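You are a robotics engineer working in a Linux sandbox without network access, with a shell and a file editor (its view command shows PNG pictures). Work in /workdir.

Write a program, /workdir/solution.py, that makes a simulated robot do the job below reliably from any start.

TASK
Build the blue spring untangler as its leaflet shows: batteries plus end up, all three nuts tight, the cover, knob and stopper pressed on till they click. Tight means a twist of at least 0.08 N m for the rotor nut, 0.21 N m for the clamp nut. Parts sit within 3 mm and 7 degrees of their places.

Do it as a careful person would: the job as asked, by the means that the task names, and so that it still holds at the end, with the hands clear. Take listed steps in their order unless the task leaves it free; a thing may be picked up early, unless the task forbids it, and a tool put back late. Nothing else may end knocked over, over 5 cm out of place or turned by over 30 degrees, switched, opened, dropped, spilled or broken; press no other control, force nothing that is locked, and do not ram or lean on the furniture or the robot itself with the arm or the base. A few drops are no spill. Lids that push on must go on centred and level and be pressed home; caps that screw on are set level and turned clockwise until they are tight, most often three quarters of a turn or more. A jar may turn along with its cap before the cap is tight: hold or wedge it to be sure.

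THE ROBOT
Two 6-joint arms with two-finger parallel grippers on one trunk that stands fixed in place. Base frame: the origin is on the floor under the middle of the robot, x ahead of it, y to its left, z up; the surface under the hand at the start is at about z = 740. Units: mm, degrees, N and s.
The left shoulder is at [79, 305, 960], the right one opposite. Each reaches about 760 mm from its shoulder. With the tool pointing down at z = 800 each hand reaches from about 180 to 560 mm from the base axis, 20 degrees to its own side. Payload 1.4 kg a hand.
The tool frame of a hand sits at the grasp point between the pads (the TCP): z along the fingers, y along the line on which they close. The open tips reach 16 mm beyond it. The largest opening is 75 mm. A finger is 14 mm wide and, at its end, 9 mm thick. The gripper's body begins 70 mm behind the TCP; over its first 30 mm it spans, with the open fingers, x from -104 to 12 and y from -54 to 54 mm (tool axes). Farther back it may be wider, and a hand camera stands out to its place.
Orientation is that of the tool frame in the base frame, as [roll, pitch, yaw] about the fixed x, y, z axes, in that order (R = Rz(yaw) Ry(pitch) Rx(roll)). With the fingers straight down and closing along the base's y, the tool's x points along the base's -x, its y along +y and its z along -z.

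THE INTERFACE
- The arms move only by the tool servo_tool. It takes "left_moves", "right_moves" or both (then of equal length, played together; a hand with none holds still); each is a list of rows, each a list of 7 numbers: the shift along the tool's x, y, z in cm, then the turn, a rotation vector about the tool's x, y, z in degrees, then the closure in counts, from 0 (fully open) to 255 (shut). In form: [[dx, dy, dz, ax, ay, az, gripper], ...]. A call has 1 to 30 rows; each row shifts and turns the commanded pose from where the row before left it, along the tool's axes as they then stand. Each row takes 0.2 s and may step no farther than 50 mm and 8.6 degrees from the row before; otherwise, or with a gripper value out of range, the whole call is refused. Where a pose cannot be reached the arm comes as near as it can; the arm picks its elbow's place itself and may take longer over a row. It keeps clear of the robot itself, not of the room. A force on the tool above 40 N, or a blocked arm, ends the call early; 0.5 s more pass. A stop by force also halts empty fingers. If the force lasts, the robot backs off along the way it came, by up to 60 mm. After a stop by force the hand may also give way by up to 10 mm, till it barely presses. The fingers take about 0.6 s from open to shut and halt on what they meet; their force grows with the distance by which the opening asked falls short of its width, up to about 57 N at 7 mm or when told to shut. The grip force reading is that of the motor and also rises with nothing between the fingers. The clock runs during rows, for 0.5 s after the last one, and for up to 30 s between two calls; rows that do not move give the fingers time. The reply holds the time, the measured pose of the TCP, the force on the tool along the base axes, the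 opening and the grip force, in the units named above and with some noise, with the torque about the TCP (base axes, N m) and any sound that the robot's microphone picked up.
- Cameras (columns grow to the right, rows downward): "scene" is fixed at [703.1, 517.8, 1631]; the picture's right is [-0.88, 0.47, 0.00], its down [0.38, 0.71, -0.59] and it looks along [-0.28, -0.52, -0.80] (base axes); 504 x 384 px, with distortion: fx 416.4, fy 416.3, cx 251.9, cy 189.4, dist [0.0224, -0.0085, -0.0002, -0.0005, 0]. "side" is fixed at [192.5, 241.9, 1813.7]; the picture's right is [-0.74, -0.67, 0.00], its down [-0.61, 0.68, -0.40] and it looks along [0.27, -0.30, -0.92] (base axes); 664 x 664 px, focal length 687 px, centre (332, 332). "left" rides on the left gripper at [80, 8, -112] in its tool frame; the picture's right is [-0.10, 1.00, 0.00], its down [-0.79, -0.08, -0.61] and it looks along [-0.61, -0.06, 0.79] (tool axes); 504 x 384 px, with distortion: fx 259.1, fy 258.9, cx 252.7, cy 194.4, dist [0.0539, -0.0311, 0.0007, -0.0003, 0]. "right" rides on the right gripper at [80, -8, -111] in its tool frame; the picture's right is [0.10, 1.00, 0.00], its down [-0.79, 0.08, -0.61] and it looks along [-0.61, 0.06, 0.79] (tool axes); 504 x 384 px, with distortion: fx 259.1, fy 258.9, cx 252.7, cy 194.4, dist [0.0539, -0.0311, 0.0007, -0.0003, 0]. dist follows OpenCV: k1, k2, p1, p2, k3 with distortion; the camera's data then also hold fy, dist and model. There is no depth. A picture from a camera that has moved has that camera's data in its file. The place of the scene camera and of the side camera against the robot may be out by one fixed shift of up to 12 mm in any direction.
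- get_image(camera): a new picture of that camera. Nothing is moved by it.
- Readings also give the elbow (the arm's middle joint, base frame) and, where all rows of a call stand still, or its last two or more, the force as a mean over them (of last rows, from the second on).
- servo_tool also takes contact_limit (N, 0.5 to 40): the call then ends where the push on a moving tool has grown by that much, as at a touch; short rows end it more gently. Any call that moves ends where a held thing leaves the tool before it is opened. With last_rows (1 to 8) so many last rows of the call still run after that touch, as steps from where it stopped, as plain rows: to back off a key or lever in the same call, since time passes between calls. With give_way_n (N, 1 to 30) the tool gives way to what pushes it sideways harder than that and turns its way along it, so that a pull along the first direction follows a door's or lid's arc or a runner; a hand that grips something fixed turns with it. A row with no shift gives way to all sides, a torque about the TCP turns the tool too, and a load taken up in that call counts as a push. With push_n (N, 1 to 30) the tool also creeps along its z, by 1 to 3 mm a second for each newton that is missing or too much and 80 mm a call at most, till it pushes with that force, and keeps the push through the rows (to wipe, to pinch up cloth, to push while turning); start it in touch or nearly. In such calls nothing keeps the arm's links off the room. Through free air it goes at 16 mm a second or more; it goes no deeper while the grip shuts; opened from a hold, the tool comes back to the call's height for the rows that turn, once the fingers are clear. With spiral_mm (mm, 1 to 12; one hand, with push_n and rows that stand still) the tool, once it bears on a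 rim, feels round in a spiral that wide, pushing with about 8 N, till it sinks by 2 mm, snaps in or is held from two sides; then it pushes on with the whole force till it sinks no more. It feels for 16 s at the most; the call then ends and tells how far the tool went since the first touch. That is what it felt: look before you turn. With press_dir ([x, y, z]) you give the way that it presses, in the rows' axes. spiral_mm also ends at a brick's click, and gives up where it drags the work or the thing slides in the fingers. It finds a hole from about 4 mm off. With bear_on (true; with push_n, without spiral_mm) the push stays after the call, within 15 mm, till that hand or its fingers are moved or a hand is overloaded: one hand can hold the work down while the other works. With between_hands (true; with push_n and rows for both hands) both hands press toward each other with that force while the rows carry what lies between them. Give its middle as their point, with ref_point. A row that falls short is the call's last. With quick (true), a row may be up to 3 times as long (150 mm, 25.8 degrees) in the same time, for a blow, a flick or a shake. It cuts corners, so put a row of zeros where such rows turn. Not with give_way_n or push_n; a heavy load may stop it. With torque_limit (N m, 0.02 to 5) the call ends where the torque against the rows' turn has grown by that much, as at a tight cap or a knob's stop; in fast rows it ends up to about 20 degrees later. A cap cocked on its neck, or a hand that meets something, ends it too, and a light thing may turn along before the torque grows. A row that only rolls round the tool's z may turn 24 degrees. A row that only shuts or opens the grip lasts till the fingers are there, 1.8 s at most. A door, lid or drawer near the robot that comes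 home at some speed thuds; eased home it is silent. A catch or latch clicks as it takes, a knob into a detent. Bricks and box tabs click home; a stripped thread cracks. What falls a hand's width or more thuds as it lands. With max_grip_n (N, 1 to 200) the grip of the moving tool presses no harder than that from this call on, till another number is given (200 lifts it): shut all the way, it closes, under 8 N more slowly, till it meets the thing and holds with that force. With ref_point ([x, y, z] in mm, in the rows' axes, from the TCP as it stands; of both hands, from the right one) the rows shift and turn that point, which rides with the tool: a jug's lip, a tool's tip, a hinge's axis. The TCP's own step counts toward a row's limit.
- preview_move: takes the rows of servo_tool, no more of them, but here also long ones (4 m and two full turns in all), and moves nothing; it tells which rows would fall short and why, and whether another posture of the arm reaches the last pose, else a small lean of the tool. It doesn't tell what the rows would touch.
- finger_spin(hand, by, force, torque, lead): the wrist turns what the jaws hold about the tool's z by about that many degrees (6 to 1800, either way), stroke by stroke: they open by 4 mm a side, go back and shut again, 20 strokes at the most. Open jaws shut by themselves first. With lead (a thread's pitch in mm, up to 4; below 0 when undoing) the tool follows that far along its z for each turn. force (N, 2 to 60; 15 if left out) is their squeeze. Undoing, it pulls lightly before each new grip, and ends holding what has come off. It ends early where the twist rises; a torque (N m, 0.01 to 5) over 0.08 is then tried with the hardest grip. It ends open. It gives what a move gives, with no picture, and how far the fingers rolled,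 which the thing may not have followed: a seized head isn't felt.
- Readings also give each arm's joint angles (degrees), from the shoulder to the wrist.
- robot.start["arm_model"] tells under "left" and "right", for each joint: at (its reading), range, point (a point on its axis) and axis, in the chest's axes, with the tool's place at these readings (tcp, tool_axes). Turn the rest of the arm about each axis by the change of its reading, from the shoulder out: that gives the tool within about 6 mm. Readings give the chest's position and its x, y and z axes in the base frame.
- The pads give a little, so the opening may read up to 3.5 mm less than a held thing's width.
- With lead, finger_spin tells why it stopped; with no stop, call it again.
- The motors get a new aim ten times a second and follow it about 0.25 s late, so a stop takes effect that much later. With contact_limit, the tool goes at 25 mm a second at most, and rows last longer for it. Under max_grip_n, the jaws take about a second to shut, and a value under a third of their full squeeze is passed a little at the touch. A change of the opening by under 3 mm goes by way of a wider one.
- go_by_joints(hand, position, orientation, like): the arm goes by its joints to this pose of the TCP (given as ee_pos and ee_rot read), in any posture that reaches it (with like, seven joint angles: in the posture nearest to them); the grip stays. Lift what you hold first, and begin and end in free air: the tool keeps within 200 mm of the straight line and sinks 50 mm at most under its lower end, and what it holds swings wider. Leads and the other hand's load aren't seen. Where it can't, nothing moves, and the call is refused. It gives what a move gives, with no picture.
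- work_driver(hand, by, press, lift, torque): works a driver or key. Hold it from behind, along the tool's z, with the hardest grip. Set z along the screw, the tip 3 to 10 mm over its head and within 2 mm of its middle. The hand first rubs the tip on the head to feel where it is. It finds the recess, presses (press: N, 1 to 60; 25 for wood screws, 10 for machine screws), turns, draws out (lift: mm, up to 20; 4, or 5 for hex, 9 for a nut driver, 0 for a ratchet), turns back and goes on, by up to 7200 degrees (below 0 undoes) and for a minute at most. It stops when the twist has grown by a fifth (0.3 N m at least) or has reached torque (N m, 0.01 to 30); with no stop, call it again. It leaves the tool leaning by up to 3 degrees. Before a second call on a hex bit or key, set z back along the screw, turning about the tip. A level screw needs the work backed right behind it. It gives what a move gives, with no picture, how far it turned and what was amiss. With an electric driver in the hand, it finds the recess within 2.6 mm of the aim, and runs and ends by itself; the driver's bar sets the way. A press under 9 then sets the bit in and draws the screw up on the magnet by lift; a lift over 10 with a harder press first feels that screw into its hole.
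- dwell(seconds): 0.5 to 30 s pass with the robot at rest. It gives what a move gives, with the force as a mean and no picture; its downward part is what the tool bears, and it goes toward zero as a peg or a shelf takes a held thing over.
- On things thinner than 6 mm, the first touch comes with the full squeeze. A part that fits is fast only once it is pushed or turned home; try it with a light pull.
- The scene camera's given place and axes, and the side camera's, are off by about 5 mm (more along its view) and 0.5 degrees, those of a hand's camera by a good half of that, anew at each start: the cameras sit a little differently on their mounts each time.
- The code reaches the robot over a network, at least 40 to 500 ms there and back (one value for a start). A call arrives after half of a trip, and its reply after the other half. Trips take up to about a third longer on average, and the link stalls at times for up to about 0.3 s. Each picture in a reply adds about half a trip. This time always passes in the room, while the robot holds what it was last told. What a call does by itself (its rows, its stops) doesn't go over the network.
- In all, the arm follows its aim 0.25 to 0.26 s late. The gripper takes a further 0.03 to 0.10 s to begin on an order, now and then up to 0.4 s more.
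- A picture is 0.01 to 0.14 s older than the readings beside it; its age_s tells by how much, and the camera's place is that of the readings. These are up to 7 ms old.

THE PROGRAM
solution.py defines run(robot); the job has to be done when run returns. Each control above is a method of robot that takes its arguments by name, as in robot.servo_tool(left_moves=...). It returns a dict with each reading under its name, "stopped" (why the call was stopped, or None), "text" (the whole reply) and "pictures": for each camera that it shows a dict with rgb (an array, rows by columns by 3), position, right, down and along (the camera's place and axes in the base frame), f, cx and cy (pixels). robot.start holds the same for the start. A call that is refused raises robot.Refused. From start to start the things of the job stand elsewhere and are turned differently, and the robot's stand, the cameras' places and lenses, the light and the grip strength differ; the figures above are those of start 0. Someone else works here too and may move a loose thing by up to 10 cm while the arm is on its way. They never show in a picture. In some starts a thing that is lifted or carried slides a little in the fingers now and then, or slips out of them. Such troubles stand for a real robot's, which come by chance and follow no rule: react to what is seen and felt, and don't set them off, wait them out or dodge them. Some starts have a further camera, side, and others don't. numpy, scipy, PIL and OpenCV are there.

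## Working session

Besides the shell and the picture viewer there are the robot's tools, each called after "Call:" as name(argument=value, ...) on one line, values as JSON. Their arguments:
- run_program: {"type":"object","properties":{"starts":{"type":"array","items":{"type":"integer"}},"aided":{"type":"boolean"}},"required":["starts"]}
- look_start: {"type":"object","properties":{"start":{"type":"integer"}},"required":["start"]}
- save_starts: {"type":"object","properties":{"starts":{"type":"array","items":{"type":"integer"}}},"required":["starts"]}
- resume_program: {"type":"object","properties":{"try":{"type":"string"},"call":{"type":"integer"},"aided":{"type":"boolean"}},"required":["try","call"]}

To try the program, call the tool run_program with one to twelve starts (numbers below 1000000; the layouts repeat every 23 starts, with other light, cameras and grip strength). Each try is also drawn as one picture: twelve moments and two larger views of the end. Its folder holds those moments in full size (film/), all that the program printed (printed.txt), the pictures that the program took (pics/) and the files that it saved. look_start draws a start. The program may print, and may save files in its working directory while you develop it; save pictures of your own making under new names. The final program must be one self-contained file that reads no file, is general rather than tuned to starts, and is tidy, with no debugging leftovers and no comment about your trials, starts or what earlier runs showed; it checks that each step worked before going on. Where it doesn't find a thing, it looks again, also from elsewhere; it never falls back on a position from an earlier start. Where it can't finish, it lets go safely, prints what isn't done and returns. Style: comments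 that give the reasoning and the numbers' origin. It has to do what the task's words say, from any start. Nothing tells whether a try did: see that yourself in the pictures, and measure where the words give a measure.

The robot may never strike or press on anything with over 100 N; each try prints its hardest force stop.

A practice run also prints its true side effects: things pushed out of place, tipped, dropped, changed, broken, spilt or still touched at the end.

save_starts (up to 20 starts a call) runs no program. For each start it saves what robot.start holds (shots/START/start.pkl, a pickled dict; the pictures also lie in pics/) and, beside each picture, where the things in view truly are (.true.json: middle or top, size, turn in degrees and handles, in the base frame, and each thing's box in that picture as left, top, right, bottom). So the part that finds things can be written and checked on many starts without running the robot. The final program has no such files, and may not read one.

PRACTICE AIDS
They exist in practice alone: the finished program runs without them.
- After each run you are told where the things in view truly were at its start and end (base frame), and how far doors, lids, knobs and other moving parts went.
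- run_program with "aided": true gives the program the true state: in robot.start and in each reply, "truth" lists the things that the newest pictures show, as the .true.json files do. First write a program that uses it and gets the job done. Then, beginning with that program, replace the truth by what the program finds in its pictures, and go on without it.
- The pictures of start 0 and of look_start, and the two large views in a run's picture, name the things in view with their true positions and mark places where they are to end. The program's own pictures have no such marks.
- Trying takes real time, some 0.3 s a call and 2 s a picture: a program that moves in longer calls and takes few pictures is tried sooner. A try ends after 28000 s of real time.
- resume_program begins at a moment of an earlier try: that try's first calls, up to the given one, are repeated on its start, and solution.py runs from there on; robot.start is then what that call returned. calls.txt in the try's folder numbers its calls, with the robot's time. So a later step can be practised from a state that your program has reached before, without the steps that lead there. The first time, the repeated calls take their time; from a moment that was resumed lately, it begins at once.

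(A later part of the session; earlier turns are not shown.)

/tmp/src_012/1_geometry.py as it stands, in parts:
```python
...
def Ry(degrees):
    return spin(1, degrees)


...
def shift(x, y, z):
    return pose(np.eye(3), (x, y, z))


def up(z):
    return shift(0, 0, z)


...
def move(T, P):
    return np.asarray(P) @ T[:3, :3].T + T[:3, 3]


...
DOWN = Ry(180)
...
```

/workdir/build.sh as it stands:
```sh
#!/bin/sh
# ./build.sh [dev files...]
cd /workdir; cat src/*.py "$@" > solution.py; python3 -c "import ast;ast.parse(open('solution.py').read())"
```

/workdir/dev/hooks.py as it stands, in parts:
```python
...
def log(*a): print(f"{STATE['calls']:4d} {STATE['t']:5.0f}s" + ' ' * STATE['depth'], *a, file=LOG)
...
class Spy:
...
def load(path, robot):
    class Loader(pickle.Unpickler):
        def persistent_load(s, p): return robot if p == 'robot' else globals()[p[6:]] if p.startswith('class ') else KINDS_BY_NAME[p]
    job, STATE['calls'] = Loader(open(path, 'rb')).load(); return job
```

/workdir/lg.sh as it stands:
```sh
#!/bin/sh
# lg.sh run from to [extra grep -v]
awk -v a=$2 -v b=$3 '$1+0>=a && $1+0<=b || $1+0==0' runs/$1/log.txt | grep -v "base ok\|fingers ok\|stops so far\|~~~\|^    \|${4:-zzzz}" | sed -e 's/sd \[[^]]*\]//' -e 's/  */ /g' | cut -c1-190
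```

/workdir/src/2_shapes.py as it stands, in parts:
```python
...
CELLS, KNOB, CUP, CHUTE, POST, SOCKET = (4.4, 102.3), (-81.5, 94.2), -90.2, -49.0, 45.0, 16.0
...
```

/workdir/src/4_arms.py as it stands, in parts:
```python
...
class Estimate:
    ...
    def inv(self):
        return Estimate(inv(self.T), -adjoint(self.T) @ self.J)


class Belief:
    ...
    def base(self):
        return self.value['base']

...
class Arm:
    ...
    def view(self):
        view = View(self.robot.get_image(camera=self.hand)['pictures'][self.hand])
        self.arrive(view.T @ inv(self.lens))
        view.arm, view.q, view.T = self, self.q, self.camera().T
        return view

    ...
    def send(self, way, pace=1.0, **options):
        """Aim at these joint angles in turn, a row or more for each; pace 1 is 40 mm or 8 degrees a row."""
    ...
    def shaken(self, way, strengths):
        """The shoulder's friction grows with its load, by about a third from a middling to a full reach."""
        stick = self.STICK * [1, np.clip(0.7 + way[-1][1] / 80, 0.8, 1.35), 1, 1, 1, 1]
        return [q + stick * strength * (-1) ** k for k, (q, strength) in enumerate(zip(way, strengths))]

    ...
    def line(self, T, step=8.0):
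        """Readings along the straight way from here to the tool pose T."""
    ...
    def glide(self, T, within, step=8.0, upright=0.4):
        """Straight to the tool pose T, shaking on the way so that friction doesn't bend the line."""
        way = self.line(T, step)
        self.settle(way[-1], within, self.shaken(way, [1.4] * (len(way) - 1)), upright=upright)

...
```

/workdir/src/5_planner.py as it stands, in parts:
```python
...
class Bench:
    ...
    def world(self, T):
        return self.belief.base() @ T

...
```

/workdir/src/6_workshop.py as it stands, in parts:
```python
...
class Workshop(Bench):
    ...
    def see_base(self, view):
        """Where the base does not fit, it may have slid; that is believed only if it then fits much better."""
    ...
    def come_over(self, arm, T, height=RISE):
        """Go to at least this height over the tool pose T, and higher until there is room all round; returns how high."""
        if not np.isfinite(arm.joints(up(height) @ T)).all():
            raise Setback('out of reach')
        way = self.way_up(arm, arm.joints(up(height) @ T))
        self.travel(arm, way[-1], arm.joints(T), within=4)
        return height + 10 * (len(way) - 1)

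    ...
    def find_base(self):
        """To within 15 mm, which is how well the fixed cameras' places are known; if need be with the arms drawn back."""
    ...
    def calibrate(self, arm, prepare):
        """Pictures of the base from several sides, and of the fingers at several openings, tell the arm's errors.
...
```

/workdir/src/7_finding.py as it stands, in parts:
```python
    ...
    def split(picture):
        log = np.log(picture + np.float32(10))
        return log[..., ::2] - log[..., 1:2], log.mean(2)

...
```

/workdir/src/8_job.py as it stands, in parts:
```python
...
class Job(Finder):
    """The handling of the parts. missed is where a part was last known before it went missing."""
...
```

View /workdir/v/a.png

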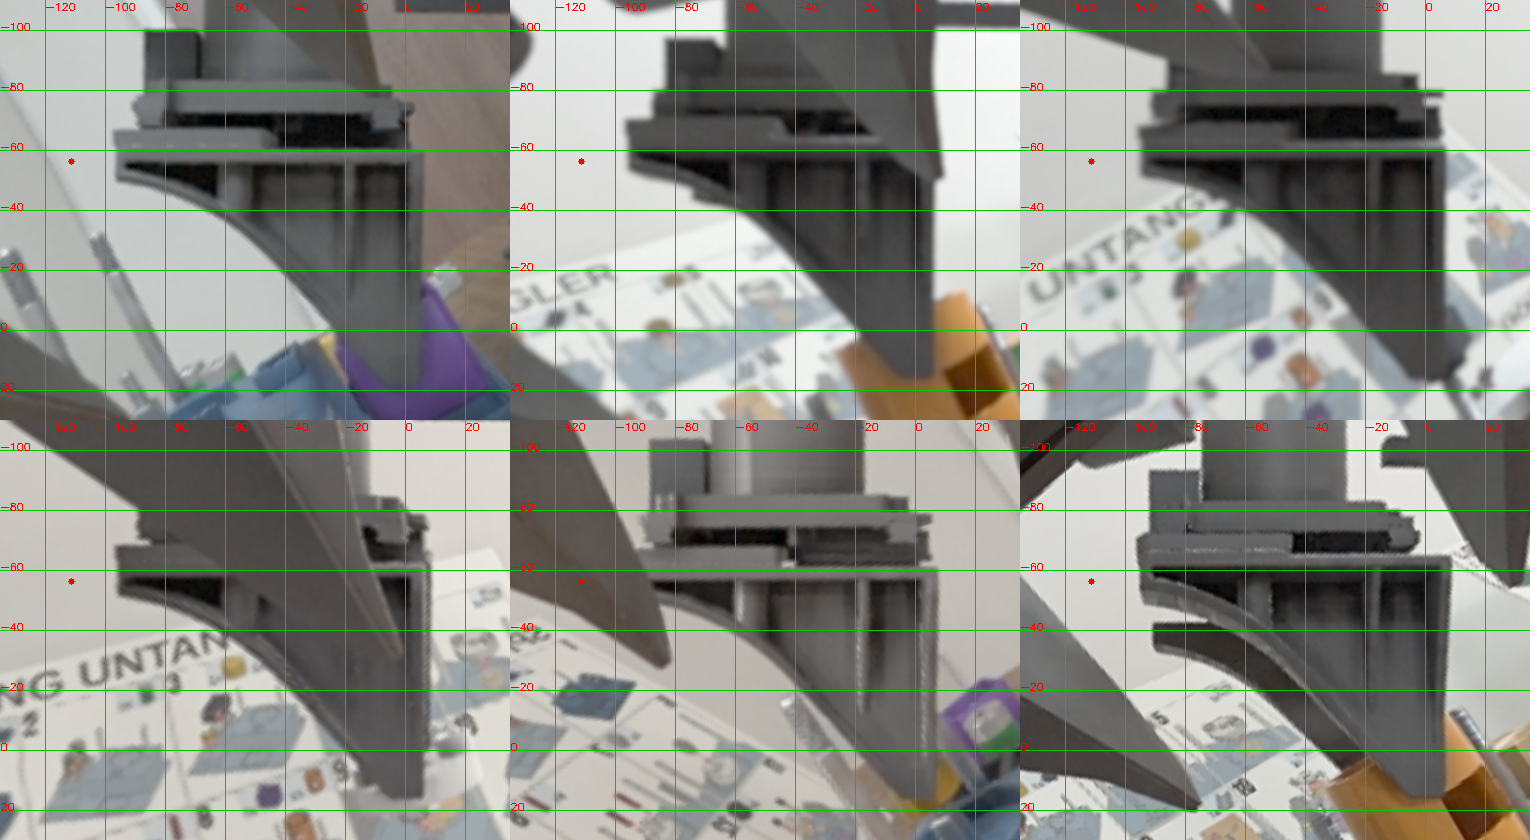

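```bash
cd /workdir && ./lg.sh 014_start49 259 290 "prove\|park" | head -40; ./lg.sh 014_start57 95 118 "prove\|park" | head -30
```

```text
 0 0s survey
 0 0s calibrate left 
 259 799s r part ok sh 0.87 pr 0.79 n 353 d 208 dx [ 0.3 -0.9 -0.4 0.5 -0.6 -0.6] -> [-0.8 -0.6 56.5] lean 1.0 yaw -0.3 | err [ 2.3 -0.6 0.3] true tilt 0 yaw 0
 259 799s STEP 11 chute cpu 160
 259 799s do chute
 259 799s inspect chute
 260 808s travel right [ 15. 10.7 132.9 25.3 20.2 27.8] miss 4.9
 263 817s travel left [-59.9 50. 76.7 22.8 -19.7 -25.4] miss 2.6
 264 817s plan chute chute chute left cost 7 -137/49>-2/49 open 42/42 tcp [-7. 0. 29.] final True cpu 169
 264 817s take chute 
 265 825s settle calls 1 miss 1.8 sag [ 0. 1. -4. 3. 1. 0.]
 265 825s travel left [-54.3 71.2 36.9 64.7 -46.9 -79.1] miss 1.8
 266 825s l part ok sh 0.80 pr 0.76 n 272 d 165 dx [ 0.9 3.9 5.1 0.3 -0.1 0.1] -> [-244.8 -209.5 1.5] lean 0.2 yaw -134.1 | err [-0.4 -4. 1.3] true tilt 0 yaw -135
 267 829s settle calls 1 miss 0.8 sag [ 0. -1. 1. -3. 0. 1.]
 268 829s l part ok sh 0.75 pr 0.71 n 251 d 156 dx [-1. 0.5 0.8 0.1 -0.3 0.1] -> [-244.6 -209.5 1.7] lean 0.3 yaw -134.1 | err [-0.2 -3.9 1.4] true tilt 0 yaw -135
 272 840s settle calls 4 miss 3.2 sag [ 1. 1. -8. 3. 0. 0.]
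 273 840s l part ok sh 0.70 pr 0.65 n 218 d 151 dx [ 0.9 -0.7 1.9 -0.1 -0.7 -0.1] -> [-244.9 -209.3 2. ] lean 0.6 yaw -134.2 | err [-0.4 -3.7 1.7] true tilt 0 yaw -135
 274 844s settle calls 1 miss 0.5 sag [ 1. 2. -11. 5. 0. 0.]
 275 845s grip 0.0 30.0 w 24.8 force 26.0
 276 849s settle calls 1 miss 1.7 sag [ 1. -1. -9. 4. -1. -0.]
 277 849s l part ok sh 0.73 pr 0.67 n 221 d 150 dx [ 0.7 0.2 2. 0. -1. 0.3] -> [-243.2 -208.1 46.3] lean 1.5 yaw -133.7 | err [ 0.4 -4.3 3. ] true tilt 0 yaw -134
 277 849s insert chute 
 279 861s settle calls 2 miss 1.8 sag [ 1. -1. -6. 2. -1. -0.]
 279 861s travel left [-41.8 33.1 89.2 20.6 30.2 26.7] miss 1.8
 279 861s watch 
 279 861s align 3.0
 281 861s l part ok sh 0.80 pr 0.69 n 224 d 150 dx [-1. -0. -0.3 0.1 -1. -0.2] -> [-47.3 -1.8 137.4] lean 1.3 yaw -0.2 | err [ 0.9 -0.2 0.2] true tilt 0 yaw -1
 282 867s settle calls 1 miss 0.3 sag [ 1. -2. -3. -0. -1. -0.]
 282 867s align 1.8
 284 867s l part ok sh 0.78 pr 0.69 n 223 d 149 dx [-0.4 -0. -0. 0.1 -0. -0.1] -> [-49. 0.4 122.2] lean 0.3 yaw -0.1 | err [ 1.4 -0.2 -0.1] true tilt 2 yaw 0
 288 880s SETBACK the left arm does not get where it is sent
 288 880s LL DONE')
 File "solution.py", line 2101, in build
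 File "solution.py", line 2272, in do2
 File "solution.py", line 2157, in g
 File "solution.py", line 2094, in do
 File "solution.py", line 2079, in persist
 File "solution.py", line 2275, in recover2
<run_path>.Hopeless: too many

 0 0s survey
 0 0s calibrate left 
 96 277s settle calls 3 miss 1.9 sag [-2. -2. -0. -3. -5. 1.]
 98 277s l part ok sh 0.88 pr 0.85 n 224 d 143 dx [-0.1 0. -0. -0. 0.1 0.3] -> [ 3.2 2.5 93.4] lean 0.1 yaw 0.8 | err [0.7 0. 0.3] true tilt 0 yaw 179
 101 286s settle calls 3 miss 2.3 sag [-4. -3. -1. -3. -6. 3.]
 103 286s l part ok sh 0.87 pr 0.83 n 215 d 143 dx [ 0. -0. -0. -0. 0. 0.2] -> [ 3.5 2. 94.6] lean 0.3 yaw 0.3 | err [ 0.8 -0.6 -0.5] true tilt 0 yaw 179
 107 298s settle calls 4 miss 2.9 sag [-6. -1. -1. 1. -8. 4.]
 109 298s l part ok sh 0.90 pr 0.86 n 213 d 143 dx [-0.1 0.1 -0. -0. 0.1 0.2] -> [ 4.5 -0.3 94.1] lean 0.5 yaw 0.3 | err [ 0.9 -0.8 0. ] true tilt 0 yaw 178
 112 307s settle calls 3 miss 1.7 sag [ -7. -3. -3. 3. -12. 4.]
 116 318s SETBACK the left arm does not get where it is sent
 116 318s recover
 File "solution.py", line 2101, in build
 File "solution.py", line 2272, in do2
 File "solution.py", line 2157, in g
 File "solution.py", line 2094, in do
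 File "solution.py", line 2079, in persist
 File "solution.py", line 2275, in recover2
<run_path>.Hopeless: too many
```

```bash
cd /workdir && ./lg.sh 014_start57 162 290 "prove\|park\|settle" | head -90
```

```text
 0 0s survey
 0 0s calibrate left 
 162 438s r part ok sh 0.83 pr 0.77 n 196 d 218 dx [-0.4 0.2 -0.4 -0.2 -0.1 0.8] -> [ 0.3 -0.1 65.8] lean 0.3 yaw 179.8 | err [ 0.7 -0.7 -0.3] true tilt 0 yaw -180
 162 438s STEP 6 rotor nut cpu 105
 162 438s do rotor nut
 162 438s inspect rotor nut
 163 444s travel right [-25.8 35.7 86.1 40.1 18.9 71.4] miss 2.7
 165 450s travel right [-17.6 37.5 97.6 14.8 -25.8 -50.7] miss 4.5
 166 450s plan rotor nut rotor nut rotor nut right cost 1 -23/15>69/15 open 34/34 tcp [ 0. 0. 26.] final True cpu 109
 166 450s take rotor nut 
 167 456s travel right [-24.6 48.9 69.7 42.9 4.5 1.3] miss 1.0
 168 456s r part ok sh 0.92 pr 0.85 n 79 d 207 dx [-2.2 -0.1 -0.5 0. -0. -0. ] -> [ -22.5 -344.2 -0.2] lean 0.0 yaw -1.6 | err [-2.1 -1.7 -0.2] true tilt 0 yaw 10
 170 459s r part ok sh 0.93 pr 0.83 n 87 d 177 dx [-0.3 -0.4 -0.6 -0. 0.1 -0. ] -> [ -22.5 -344.2 -0.3] lean 0.1 yaw -1.6 | err [-2.1 -1.7 -0.3] true tilt 0 yaw 10
 173 465s r part ok sh 1.00 pr 0.84 n 93 d 165 dx [ 0.5 0.8 -0.3 0. 0. 0.1] -> [ -22.4 -344.2 -0.4] lean 0.1 yaw -1.6 | err [-2. -1.7 -0.4] true tilt 0 yaw 10
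 174 467s grip 0.0 30.0 w 16.9 force 26.2
 176 470s r part ok sh 0.86 pr 0.79 n 74 d 165 dx [ 0.7 -0.3 -0. -0.1 0. -0. ] -> [ -24.2 -345.5 42.9] lean 0.5 yaw -1.8 | err [-1.7 -3.1 -1.1] true tilt 0 yaw 10
 176 470s insert rotor nut 
 178 481s travel right [16.7 49.9 48.1 69.1 16.1 50.8] miss 3.5
 178 481s watch 
 179 486s travel left [-53.5 9.6 115.3 4. 21.5 70.2] miss 7.7
 179 486s align 3.0
 180 486s l part ok sh 0.82 pr 0.78 n 22 d 334 dx [ 1.3 -0.5 0.1 -0. -0.1 0. ] -> [ -2.3 -1. 135.9] lean 0.3 yaw 89.9 | err [ 1.1 -0.5 -0.1] true tilt 1 yaw 102
 181 486s r part ok sh 0.76 pr 0.61 n 75 d 165 dx [-0.8 0.1 -0.6 0.2 0.8 -0. ] -> [ -2.8 -1.4 135.4] lean 1.1 yaw 90.1 | err [ 0.6 -0.8 -0.6] true tilt 1 yaw 102
 183 489s l part ok sh 0.68 pr 0.65 n 22 d 334 dx [-0.1 -0.1 0.3 0. 0. -0. ] -> [ -0.5 -0.2 138.7] lean 0.1 yaw 90.0 | err [ 0.9 0.3 -0.3] true tilt 1 yaw 102
 184 489s r part ok sh 0.80 pr 0.63 n 76 d 164 dx [-0.1 0. -0.1 0.1 0.1 -0. ] -> [ -0.2 -0.9 138.7] lean 0.2 yaw 90.1 | err [ 1.2 -0.4 -0.3] true tilt 1 yaw 102
 185 493s align 1.5
 186 493s l part ok sh 0.76 pr 0.62 n 21 d 351 dx [-0.4 0.2 -0.2 0. 0.1 -0. ] -> [ 1. -0.6 95.1] lean 0.3 yaw 90.0 | err [-0.7 -0.1 -0.9] true tilt 1 yaw 102
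 187 493s r part ok sh 0.70 pr 0.59 n 74 d 164 dx [ 0.1 0.1 0. 0.1 -0.1 -0. ] -> [ 2.1 -1.8 95.9] lean 0.3 yaw 89.9 | err [ 0.5 -1.3 -0.1] true tilt 1 yaw 102
 187 493s r part ok sh 0.69 pr 0.58 n 74 d 165 dx [ 0.1 0. -0. 0. -0.3 -0. ] -> [ 2.1 -1.6 95.9] lean 0.4 yaw 89.9 | err [ 0.5 -1.2 -0.1] true tilt 1 yaw 102
 190 499s l part ok sh 0.76 pr 0.67 n 21 d 350 dx [-0.5 0.1 0.5 -0. -0.1 -0. ] -> [-0.8 -0.1 92.4] lean 0.2 yaw 90.0 | err [-0.4 -0.6 0.4] true tilt 0 yaw 102
 191 499s r part ok sh 0.71 pr 0.57 n 76 d 164 dx [-0. -0. -0. 0.1 0. 0. ] -> [-0.3 -0.6 92.4] lean 0.3 yaw 90.1 | err [ 0.1 -1.1 0.4] true tilt 0 yaw 102
 191 499s r part ok sh 0.71 pr 0.59 n 79 d 164 dx [-0.2 0. 0.2 0. -0. -0. ] -> [-0.4 -0.8 92.6] lean 0.3 yaw 90.1 | err [ 0.1 -1.3 0.6] true tilt 0 yaw 102
 192 504s bear [ 3. 0.2 89.6] lean 0.5 yaw 90.0 w 16.9 F [1.8, 0.5, 2.0]
 194 517s bear [ 3.1 -1.4 89. ] lean 0.6 yaw 90.0 w 16.9 F [-1.6, -0.1, 1.3]
 196 522s align 1.5
 197 522s l part ok sh 0.85 pr 0.76 n 20 d 351 dx [ 0.6 -0. -0.5 -0.1 -0.2 0. ] -> [-0.7 -0.4 93.2] lean 0.2 yaw 89.9 | err [-0.3 -0.9 0.2] true tilt 1 yaw 102
 198 522s r part ok sh 0.67 pr 0.55 n 75 d 164 dx [ 0. -0. 0. -0. -0. 0.] -> [-0.5 -0.8 93.1] lean 0.2 yaw 90.0 | err [-0.1 -1.3 0.1] true tilt 1 yaw 102
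 198 522s r part ok sh 0.69 pr 0.56 n 81 d 163 dx [-0.4 0.2 0.3 0.1 0.1 -0. ] -> [-0.6 -1.1 93.4] lean 0.0 yaw 90.0 | err [-0.2 -1.6 0.4] true tilt 1 yaw 102
 199 527s bear [ 1.1 -1.2 89.7] lean 0.3 yaw 89.9 w 16.9 F [3.0, -0.3, 1.3]
 201 539s bear [ 1. -1.1 89.1] lean 0.2 yaw 89.7 w 16.9 F [-1.5, -0.4, 2.6]
 202 541s bear [ 0.2 -0.5 88.8] lean 0.1 yaw 89.7 w 16.9 F [-2.4, -1.2, 0.8]
 202 541s let_go 33.8
 204 543s grip 33.8 w 34.1 force 0.1
 205 547s wrench right 460 340 23.8 [ 0. 0. 26.] -15
 206 552s travel right [16.6 55.1 39.4 80.1 19. 81.6] miss 3.7
 207 552s l part BAD sh 0.33 pr 0.26 n 45 d 354 dx [-0.3 0.1 -0. 0. -0. -0. ] -> [ 1. -1.2 90. ] lean 0.2 yaw 89.5 | err [-52.6 66.3 90. ] true tilt 90 yaw 83
 208 552s r part BAD sh 0.29 pr 0.25 n 82 d 192 dx [ 0.6 0.9 2.9 -0.2 0. 0. ] -> [ 1. -1.2 90. ] lean 0.2 yaw 89.5 | err [-52.6 66.3 90. ] true tilt 90 yaw 83
 208 552s SETBACK nut gone
 208 552s recover
 213 566s search 
 214 578s travel right [25. 25.7 98.5 30.9 0.8 58.9] miss 5.4
 217 592s travel right [ 20.5 14.1 123.6 6.9 -12.3 -90.2] miss 4.5
 220 613s travel right [ 11.8 38.8 73.3 60. 19.7 105.1] miss 4.0
 223 632s travel left [-35.3 53.9 52.8 48.8 -18.8 -62. ] miss 4.0
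 226 648s travel right [ 13. 19.5 108. 19.9 4.4 -5.5] miss 2.6
 228 653s travel right [-1.2 43.7 72.2 51.4 33.4 93.5] miss 1.5
 230 656s travel right [-0.8 46. 70. 51.2 33.1 93. ] miss 2.5
 233 669s travel right [ 17. 50.5 52.2 74.1 -10.2 -98.2] miss 5.5
 234 669s inspect rotor nut
 235 677s travel right [ -3.5 44.9 77. 33.6 19.4 -38.6] miss 5.3
 237 685s travel right [-5.2 47.9 71.9 48.8 43.7 97.2] miss 4.5
 238 685s plan rotor nut rotor nut rotor nut right cost 16 -99/10>-54/10 open 39/34 tcp [-13. 0. 9.] final False cpu 193
 238 685s shift_aside rotor nut 
 238 685s take rotor nut 
 240 720s travel right [ 6.2 74.9 22.9 76.8 -5.7 -79.5] miss 1.8
 241 720s r part ok sh 0.67 pr 0.59 n 60 d 190 dx [-0.1 2.4 0.4 1.5 0. -0. ] -> [ 51.7 -77.5 8.9] lean 90.0 yaw -37.1 | err [-0.4 -1.1 -0.1] true tilt 90 yaw 83
 245 730s SETBACK the right arm does not get where it is sent
 245 730s recover
 250 739s inspect rotor nut
 251 747s travel right [ -3.8 44.8 77. 33.7 19.7 -38.9] miss 6.2
 253 755s travel right [-5.4 47.5 72.7 48.4 43.5 97.1] miss 4.3
 254 755s plan rotor nut rotor nut peg right cost 1 7/25>52/25 open 24/24 tcp [-2. -0.3 30. ] final False cpu 242
 254 755s shift_aside peg 
 254 755s take peg 
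 255 792s travel right [ 8.1 59.5 46.4 45.7 3.9 -1.3] miss 2.6
 256 792s r part ok sh 0.96 pr 0.90 n 46 d 214 dx [ 0.2 1. -0. 0.1 -0.1 0. ] -> [ 90.5 -61.4 -0. ] lean 0.1 yaw -1.6 | err [-0.1 -0.9 0. ] true tilt 0 yaw 47
 258 796s r part ok sh 1.00 pr 0.94 n 56 d 177 dx [ 0.1 0.2 -0.4 -0.1 -0.1 0. ] -> [ 90.7 -61.3 -0.3] lean 0.2 yaw -1.6 | err [ 0.1 -0.8 -0.2] true tilt 0 yaw 47
 263 807s r part ok sh 1.00 pr 0.94 n 60 d 165 dx [ 0.2 -0.1 -0.2 0. -0.1 -0. ] -> [ 90.9 -61.4 -0.4] lean 0.2 yaw -1.6 | err [ 0.3 -0.9 -0.4] true tilt 0 yaw 47
 265 811s grip 0.0 30.0 w 7.5 force 31.6
 267 815s r part ok sh 1.00 pr 0.98 n 31 d 166 dx [ 1.1 0. 0.2 0.1 -0.8 0. ] -> [ 89.9 -62.1 43.8] lean 0.8 yaw -0.6 | err [ 0. -1.6 -0.2] true tilt 0 yaw 47
 267 815s set_down 24.4
 269 826s travel right [ 46.5 10. 124. 18.4 6.6 4.9] miss 0.4
 270 826s r part ok sh 1.00 pr 0.95 n 31 d 167 dx [ 0.2 -0.1 -0.3 -0. -0.1 0. ] -> [-231.6 109.5 84. ] lean 0.0 yaw 43.5 | err [ 0.8 -0. 2. ] true tilt 1 yaw 91
 272 832s bear [-230.7 113.5 1.5] lean 0.3 yaw 43.6 w 7.5 F [1.0, 0.9, 0.2]
 272 832s let_go 24.4
 274 834s grip 24.4 w 24.7 force 0.0
 275 839s inspect rotor nut
 276 849s travel right [ -4.2 43.9 95.6 0.9 22.7 -39.9] miss 5.5
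 279 860s travel right [-5.1 48.2 71.3 48.8 43.5 96.8] miss 2.8
 280 860s plan rotor nut rotor nut rotor nut right cost 17 -89/0>-59/0 open 44/34 tcp [-12. 0. 13.] final False cpu 274
```

```bash
cd /workdir && grep -h "plan \|wrench" runs/014_start{46,48,57,53,56}/log.txt | cut -c1-130 | grep -v "cup\|False"; ./lg.sh 014_start56 236 423 "prove\|park\|travel\|settle\|File\| part ok" | head -70
```

```text
  29   108s  plan spacer spacer spacer left cost 8 -11/46>-31/46 open 40/30 tcp [-6.9  1.2 19. ] final True cpu 47
  63   200s  plan rotor rotor rotor right cost 6 47/43>-1/43 open 62/56 tcp [-6.  0. 19.] final True cpu 72
 138   410s  plan rotor rotor rotor right cost 8 56/46>-11/46 open 62/52 tcp [ 6.9 -1.2 19. ] final True cpu 98
 204   599s  plan rotor rotor rotor right cost 7 60/43>-1/43 open 62/56 tcp [-6.  0. 19.] final True cpu 126
  33   116s  plan spacer spacer spacer right cost 7 89/35>19/35 open 40/30 tcp [-0. -4. 20.] final True cpu 50
  64   197s  plan rotor rotor rotor left cost 11 -6/49>-12/49 open 62/56 tcp [ 6.9 -1.2 18. ] final True cpu 66
  33   114s  plan spacer spacer spacer right cost 8 47/46>-1/46 open 40/30 tcp [-4.5 -5.4 19. ] final True cpu 49
  72   213s  plan rotor rotor rotor left cost 13 -6/52>-61/52 open 62/62 tcp [-4.   6.9 18. ] final True cpu 66
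 136   380s  plan rotor rotor rotor right cost 2 52/15>69/15 open 62/62 tcp [ 0.  0. 20.] final True cpu 96
 166   450s  plan rotor nut rotor nut rotor nut right cost 1 -23/15>69/15 open 34/34 tcp [ 0.  0. 26.] final True cpu 109
 205   547s  wrench right 460 340 23.8 [ 0.  0. 26.] -15
  30    99s  plan spacer spacer spacer left cost 7 -71/35>-20/35 open 40/30 tcp [-1.4  3.8 20. ] final True cpu 42
  64   187s  plan rotor rotor rotor left cost 7 -76/20>-70/20 open 62/62 tcp [-0.3  0.9 20. ] final True cpu 60
 111   296s  plan rotor rotor rotor left cost 7 -0/49>-0/49 open 56/56 tcp [-7.  0. 18.] final True cpu 82
 122   330s  plan rotor rotor rotor left cost 7 -0/49>-0/49 open 56/56 tcp [-7.  0. 18.] final True cpu 90
 133   365s  plan rotor rotor rotor left cost 7 -0/49>-0/49 open 56/56 tcp [-7.  0. 18.] final True cpu 97
 203   627s  plan drum drum drum right cost 1 -112/25>50/25 open 70/70 tcp [-1.3 -1.5 56. ] final True cpu 178
 240   721s  plan chute chute chute right cost 1 7/25>-0/25 open 42/42 tcp [-2.  0. 31.] final True cpu 196
 347   986s  plan plate plate plate right cost 3 -50/25>39/25 open 72/72 tcp [ 1.5  1.3 20. ] final True cpu 219
 384  1079s  plan clamp nut clamp nut clamp nut right cost 2 46/30>60/30 open 42/42 tcp [-1.5 -2.6 22. ] final True cpu 240
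 412  1144s  wrench right 450 330 36.0 [-7.  0. 21.] -46
 0 0s survey
 0 0s calibrate left 
 236 708s STEP 11 chute cpu 189
 236 708s do chute
 236 708s inspect chute
 240 721s plan chute chute chute right cost 1 7/25>-0/25 open 42/42 tcp [-2. 0. 31.] final True cpu 196
 240 721s take chute 
 247 739s grip 0.0 30.0 w 24.9 force 25.7
 249 742s insert chute 
 251 756s watch 
 252 764s align 3.0
 255 767s align 1.8
 256 767s l part BAD sh 0.62 pr 0.52 n 107 d 287 dx [-0. 0.2 -0.5 -0.2 -0. 0. ] -> [-49.3 -0.4 123.6] lean 0.1 yaw -0.1 | err [1.1 0.2 0.3] true tilt 2 yaw 0
 261 780s align 1.5
 263 780s r part BAD sh 0.64 pr 0.55 n 204 d 159 dx [-0.1 -0.1 0. -0.1 -0.2 -0.1] -> [-49. 0.2 76.3] lean 0.2 yaw 0.4 | err [ 1.4 -1.4 0.1] true tilt 3 yaw 0
 263 780s r part BAD sh 0.64 pr 0.56 n 200 d 159 dx [-0.1 -0.1 0.1 -0.1 -0.3 -0.2] -> [-49. 0.2 76.3] lean 0.2 yaw 0.4 | err [ 1.4 -1.4 0.1] true tilt 3 yaw 0
 269 792s r part BAD sh 0.65 pr 0.54 n 200 d 159 dx [-0.1 -0.1 0.1 -0.1 -0.8 -0.3] -> [-48.1 0.5 75.4] lean 0.4 yaw 0.3 | err [ 1.3 -1.1 -0.9] true tilt 2 yaw 0
 269 792s r part BAD sh 0.65 pr 0.55 n 202 d 159 dx [-0.3 -0.1 0.3 -0.2 -1.4 -0.3] -> [-48.1 0.5 75.4] lean 0.4 yaw 0.3 | err [ 1.3 -1.1 -0.9] true tilt 2 yaw 0
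 275 803s r part BAD sh 0.64 pr 0.54 n 200 d 159 dx [-0.1 -0. -0. -0. -0.4 -0.4] -> [-47.5 0.6 75.4] lean 0.9 yaw 0.3 | err [ 0.8 -1. 0.1] true tilt 1 yaw 0
 275 803s r part BAD sh 0.63 pr 0.53 n 200 d 159 dx [-0.4 -0.1 -0.1 -0.1 -1.5 -0.5] -> [-47.5 0.6 75.4] lean 0.9 yaw 0.3 | err [ 0.8 -1. 0.1] true tilt 1 yaw 0
 276 809s bear [-47. 1. 74.4] lean 0.9 yaw 0.0 w 24.8 F [-4.0, -1.3, 10.4]
 278 822s bear [-47.1 1.1 73.9] lean 1.1 yaw 0.1 w 24.8 F [-3.6, 0.3, 9.5]
 282 833s align 1.5
 284 833s r part BAD sh 0.63 pr 0.55 n 198 d 159 dx [ 0.3 0.1 0.4 0.1 0.7 -0.5] -> [-46.7 0.6 74.8] lean 0.7 yaw 0.3 | err [ 1.6 -1. -0.5] true tilt 1 yaw -1
 284 833s r part BAD sh 0.62 pr 0.53 n 200 d 159 dx [-0.5 -0. 0.6 -0.1 -0.8 -0.6] -> [-46.7 0.6 74.8] lean 0.7 yaw 0.3 | err [ 1.6 -1. -0.5] true tilt 1 yaw -1
 307 883s bear [-46.2 2. 73.3] lean 1.1 yaw -0.1 w 24.6 F [-1.2, 0.5, 11.0]
 309 896s bear [-46.3 1.6 73.3] lean 1.2 yaw -0.1 w 24.8 F [0.0, 1.0, 10.6]
 313 906s align 1.5
 321 918s r part BAD sh 0.64 pr 0.54 n 200 d 159 dx [-0.8 -0.1 0.1 -0.2 -2.2 -0.1] -> [-47.1 0.5 74.9] lean 0.8 yaw -0.1 | err [ 1.2 -1.1 -0.4] true tilt 0 yaw 0
 334 946s bear [-49.6 0.6 73.8] lean 0.6 yaw 0.1 w 25.0 F [-6.3, -2.6, 9.6]
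 336 959s bear [-49.9 -0.4 58.4] lean 0.5 yaw -0.3 w 25.0 F [-3.7, -0.7, 2.5]
 337 961s bear [-49.9 0. 58.3] lean 0.5 yaw -0.3 w 25.0 F [-2.3, -0.7, 7.0]
 338 966s bear [-50.6 0.3 56.5] lean 0.2 yaw -0.2 w 25.0 F [-4.8, -1.8, 7.8]
 338 966s let_go 42.3
 340 968s grip 42.3 w 42.1 force 0.1
 341 973s seated chute right
 343 973s STEP 12 plate cpu 213
 343 973s do plate
 343 973s inspect plate
 347 986s plan plate plate plate right cost 3 -50/25>39/25 open 72/72 tcp [ 1.5 1.3 20. ] final True cpu 219
 347 986s take plate 
 354 1005s r base BAD sh 1.00 pr 0.96 n 12 d 115 dx [ 0.4 -1.1 0.1 0. -0. -0.1] 
 355 1008s grip 0.0 30.0 w 54.0 force 27.4
 357 1011s insert plate 
 359 1022s watch 
 360 1027s align 3.0
 367 1038s align 1.5
 373 1046s bear [ -2.2 -0.1 131.9] lean 1.1 yaw -179.8 w 53.9 F [-3.4, -1.9, -2.3]
 374 1049s bear [ -0.9 0.4 115.5] lean 0.5 yaw -179.9 w 53.9 F [-0.2, -0.2, 2.9]
 374 1049s let_go 72.0
 376 1051s grip 72.0 w 72.1 force 0.0
 377 1055s seated plate right
 379 1055s STEP 13 clamp nut cpu 227
 379 1055s do clamp nut
 379 1055s inspect clamp nut
 384 1079s plan clamp nut clamp nut clamp nut right cost 2 46/30>60/30 open 42/42 tcp [-1.5 -2.6 22. ] final True cpu 240
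 384 1079s take clamp nut 
 392 1096s grip 0.0 30.0 w 27.1 force 26.0
 394 1100s insert clamp nut 
 396 1109s watch 
 397 1117s align 3.0
 401 1124s align 1.5
 408 1135s bear [ 0.3 43.9 132.5] lean 0.6 yaw -0.0 w 27.1 F [-2.2, -0.6, -2.8]
 409 1137s bear [ 0.3 44. 131.2] lean 0.3 yaw -0.3 w 27.1 F [-4.3, -1.9, 1.8]
 409 1137s let_go 42.0
 411 1140s grip 42.0 w 42.0 force 0.0
 412 1144s wrench right 450 330 36.0 [-7. 0. 21.] -46
 421 1165s grip 0.0 10.0 w 27.1 force 13.4
 422 1168s felt w 27.1 grip 13.4 F [0.9, 0.4, 1.9] tq [0.03, 0.12, 0.05] [[2.96, 1.29, 2.01]] lag [ 65. -44. -10. 52. -165. -49.] turn -0.88 z 7.8
 423 1171s key: right hand out of reach, approached as far as the arm can row 9 (row 9: the arm would meet the other arm; short by 0.0 mm and 3.0 degrees)
```

```bash
cd /workdir && cp -r src /tmp/src_014 && python3 - <<'E'
import pickle
L=pickle.load(open('layouts.pkl','rb'))
print({k:tuple(v[0][:2,3].round()) for k,v in sorted(L.items()) if k<23})
E
cat > dev/probe.py <<'E'

def run(robot):
    robot = Spy(robot); job = Job(robot); start = int(os.getcwd().split('start')[-1].split('_')[0])
    d = LINES[start]; arm = job.arms[0]
    job.find_base(); job.calibrate(arm, lambda v: v); job.surveyed = True
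    arm.opening = 40; R = Ry(-20) @ DOWN; out = []
    def tool(x, z): return job.world(shift(0, POST, 141.9)) @ R @ shift(-x, 20 + d, -z)
    def post(): return move(inv(arm.tool().T) @ job.belief.base(), (0, POST, 141.9))
    job.come_over(arm, tool(10, 30), 20)
    for k, x in enumerate(np.arange(12, -125, -5.5)):
        z = np.interp(x, [-125, -96, -60, -20, -5], [-56, -52, -41, 2, 16]) + 24
        T = tool(x, z); arm.glide(T, 3)
        if k % 3 == 0: job.see_base(arm.view())
        hit = False
        for depth in range(8, 100, 8):
            way = arm.line(up(-depth) @ T, 2.5)[-4:]
            arm.send(arm.shaken([q + arm.sag for q in way] + [way[-1] + arm.sag] * 3, [1.5] * len(way) + [1.3, 1.1, 0]))
            high = arm.tool().T[2, 3] - (T[2, 3] - depth)
            if high > 4.5: hit = True; break
            if post()[2] < -88 or arm.tool().T[2, 3] - 740 < (80 if arm.tool().T[0, 3] - job.belief.base()[0, 3] > -80 else 55): break
        out.append((hit, post(), high, arm.width)); log('PROBE', d, hit, post(), round(high, 1), arm.width)
        arm.send(arm.shaken(list(arm.line(up(8) @ T) + arm.sag), [1.4] * 99))
    pickle.dump(out, open('probe.pkl', 'wb'))
E
```

```text
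{0: (np.float64(527.0), np.float64(-134.0)), 1: (np.float64(579.0), np.float64(-87.0)), 2: (np.float64(533.0), np.float64(-136.0)), 3: (np.float64(529.0), np.float64(11.0)), 4: (np.float64(525.0), np.float64(56.0)), 5: (np.float64(579.0), np.float64(66.0)), 6: (np.float64(540.0), np.float64(43.0)), 7: (np.float64(529.0), np.float64(53.0)), 8: (np.float64(531.0), np.float64(-55.0)), 9: (np.float64(533.0), np.float64(45.0)), 10: (np.float64(526.0), np.float64(-102.0)), 11: (np.float64(534.0), np.float64(-150.0)), 12: (np.float64(539.0), np.float64(255.0)), 13: (np.float64(527.0), np.float64(62.0)), 14: (np.float64(524.0), np.float64(258.0)), 15: (np.float64(532.0), np.float64(68.0)), 16: (np.float64(535.0), np.float64(61.0)), 17: (np.float64(584.0), np.float64(-89.0)), 18: (np.float64(532.0), np.float64(-157.0)), 19: (np.float64(528.0), np.float64(-46.0)), 20: (np.float64(533.0), np.float64(64.0)), 21: (np.float64(540.0), np.float64(-46.0)), 22: (np.float64(523.0), np.float64(-42.0))}
```

```bash
cd /workdir && echo "LINES = {12: -9, 14: -4, 35: 3, 37: 10, 58: 16, 60: 21, 81: 26, 83: 32}" > dev/cfg2.py && ./build.sh dev/hooks.py dev/cfg2.py dev/probe.py
```

```text
(no output)
```

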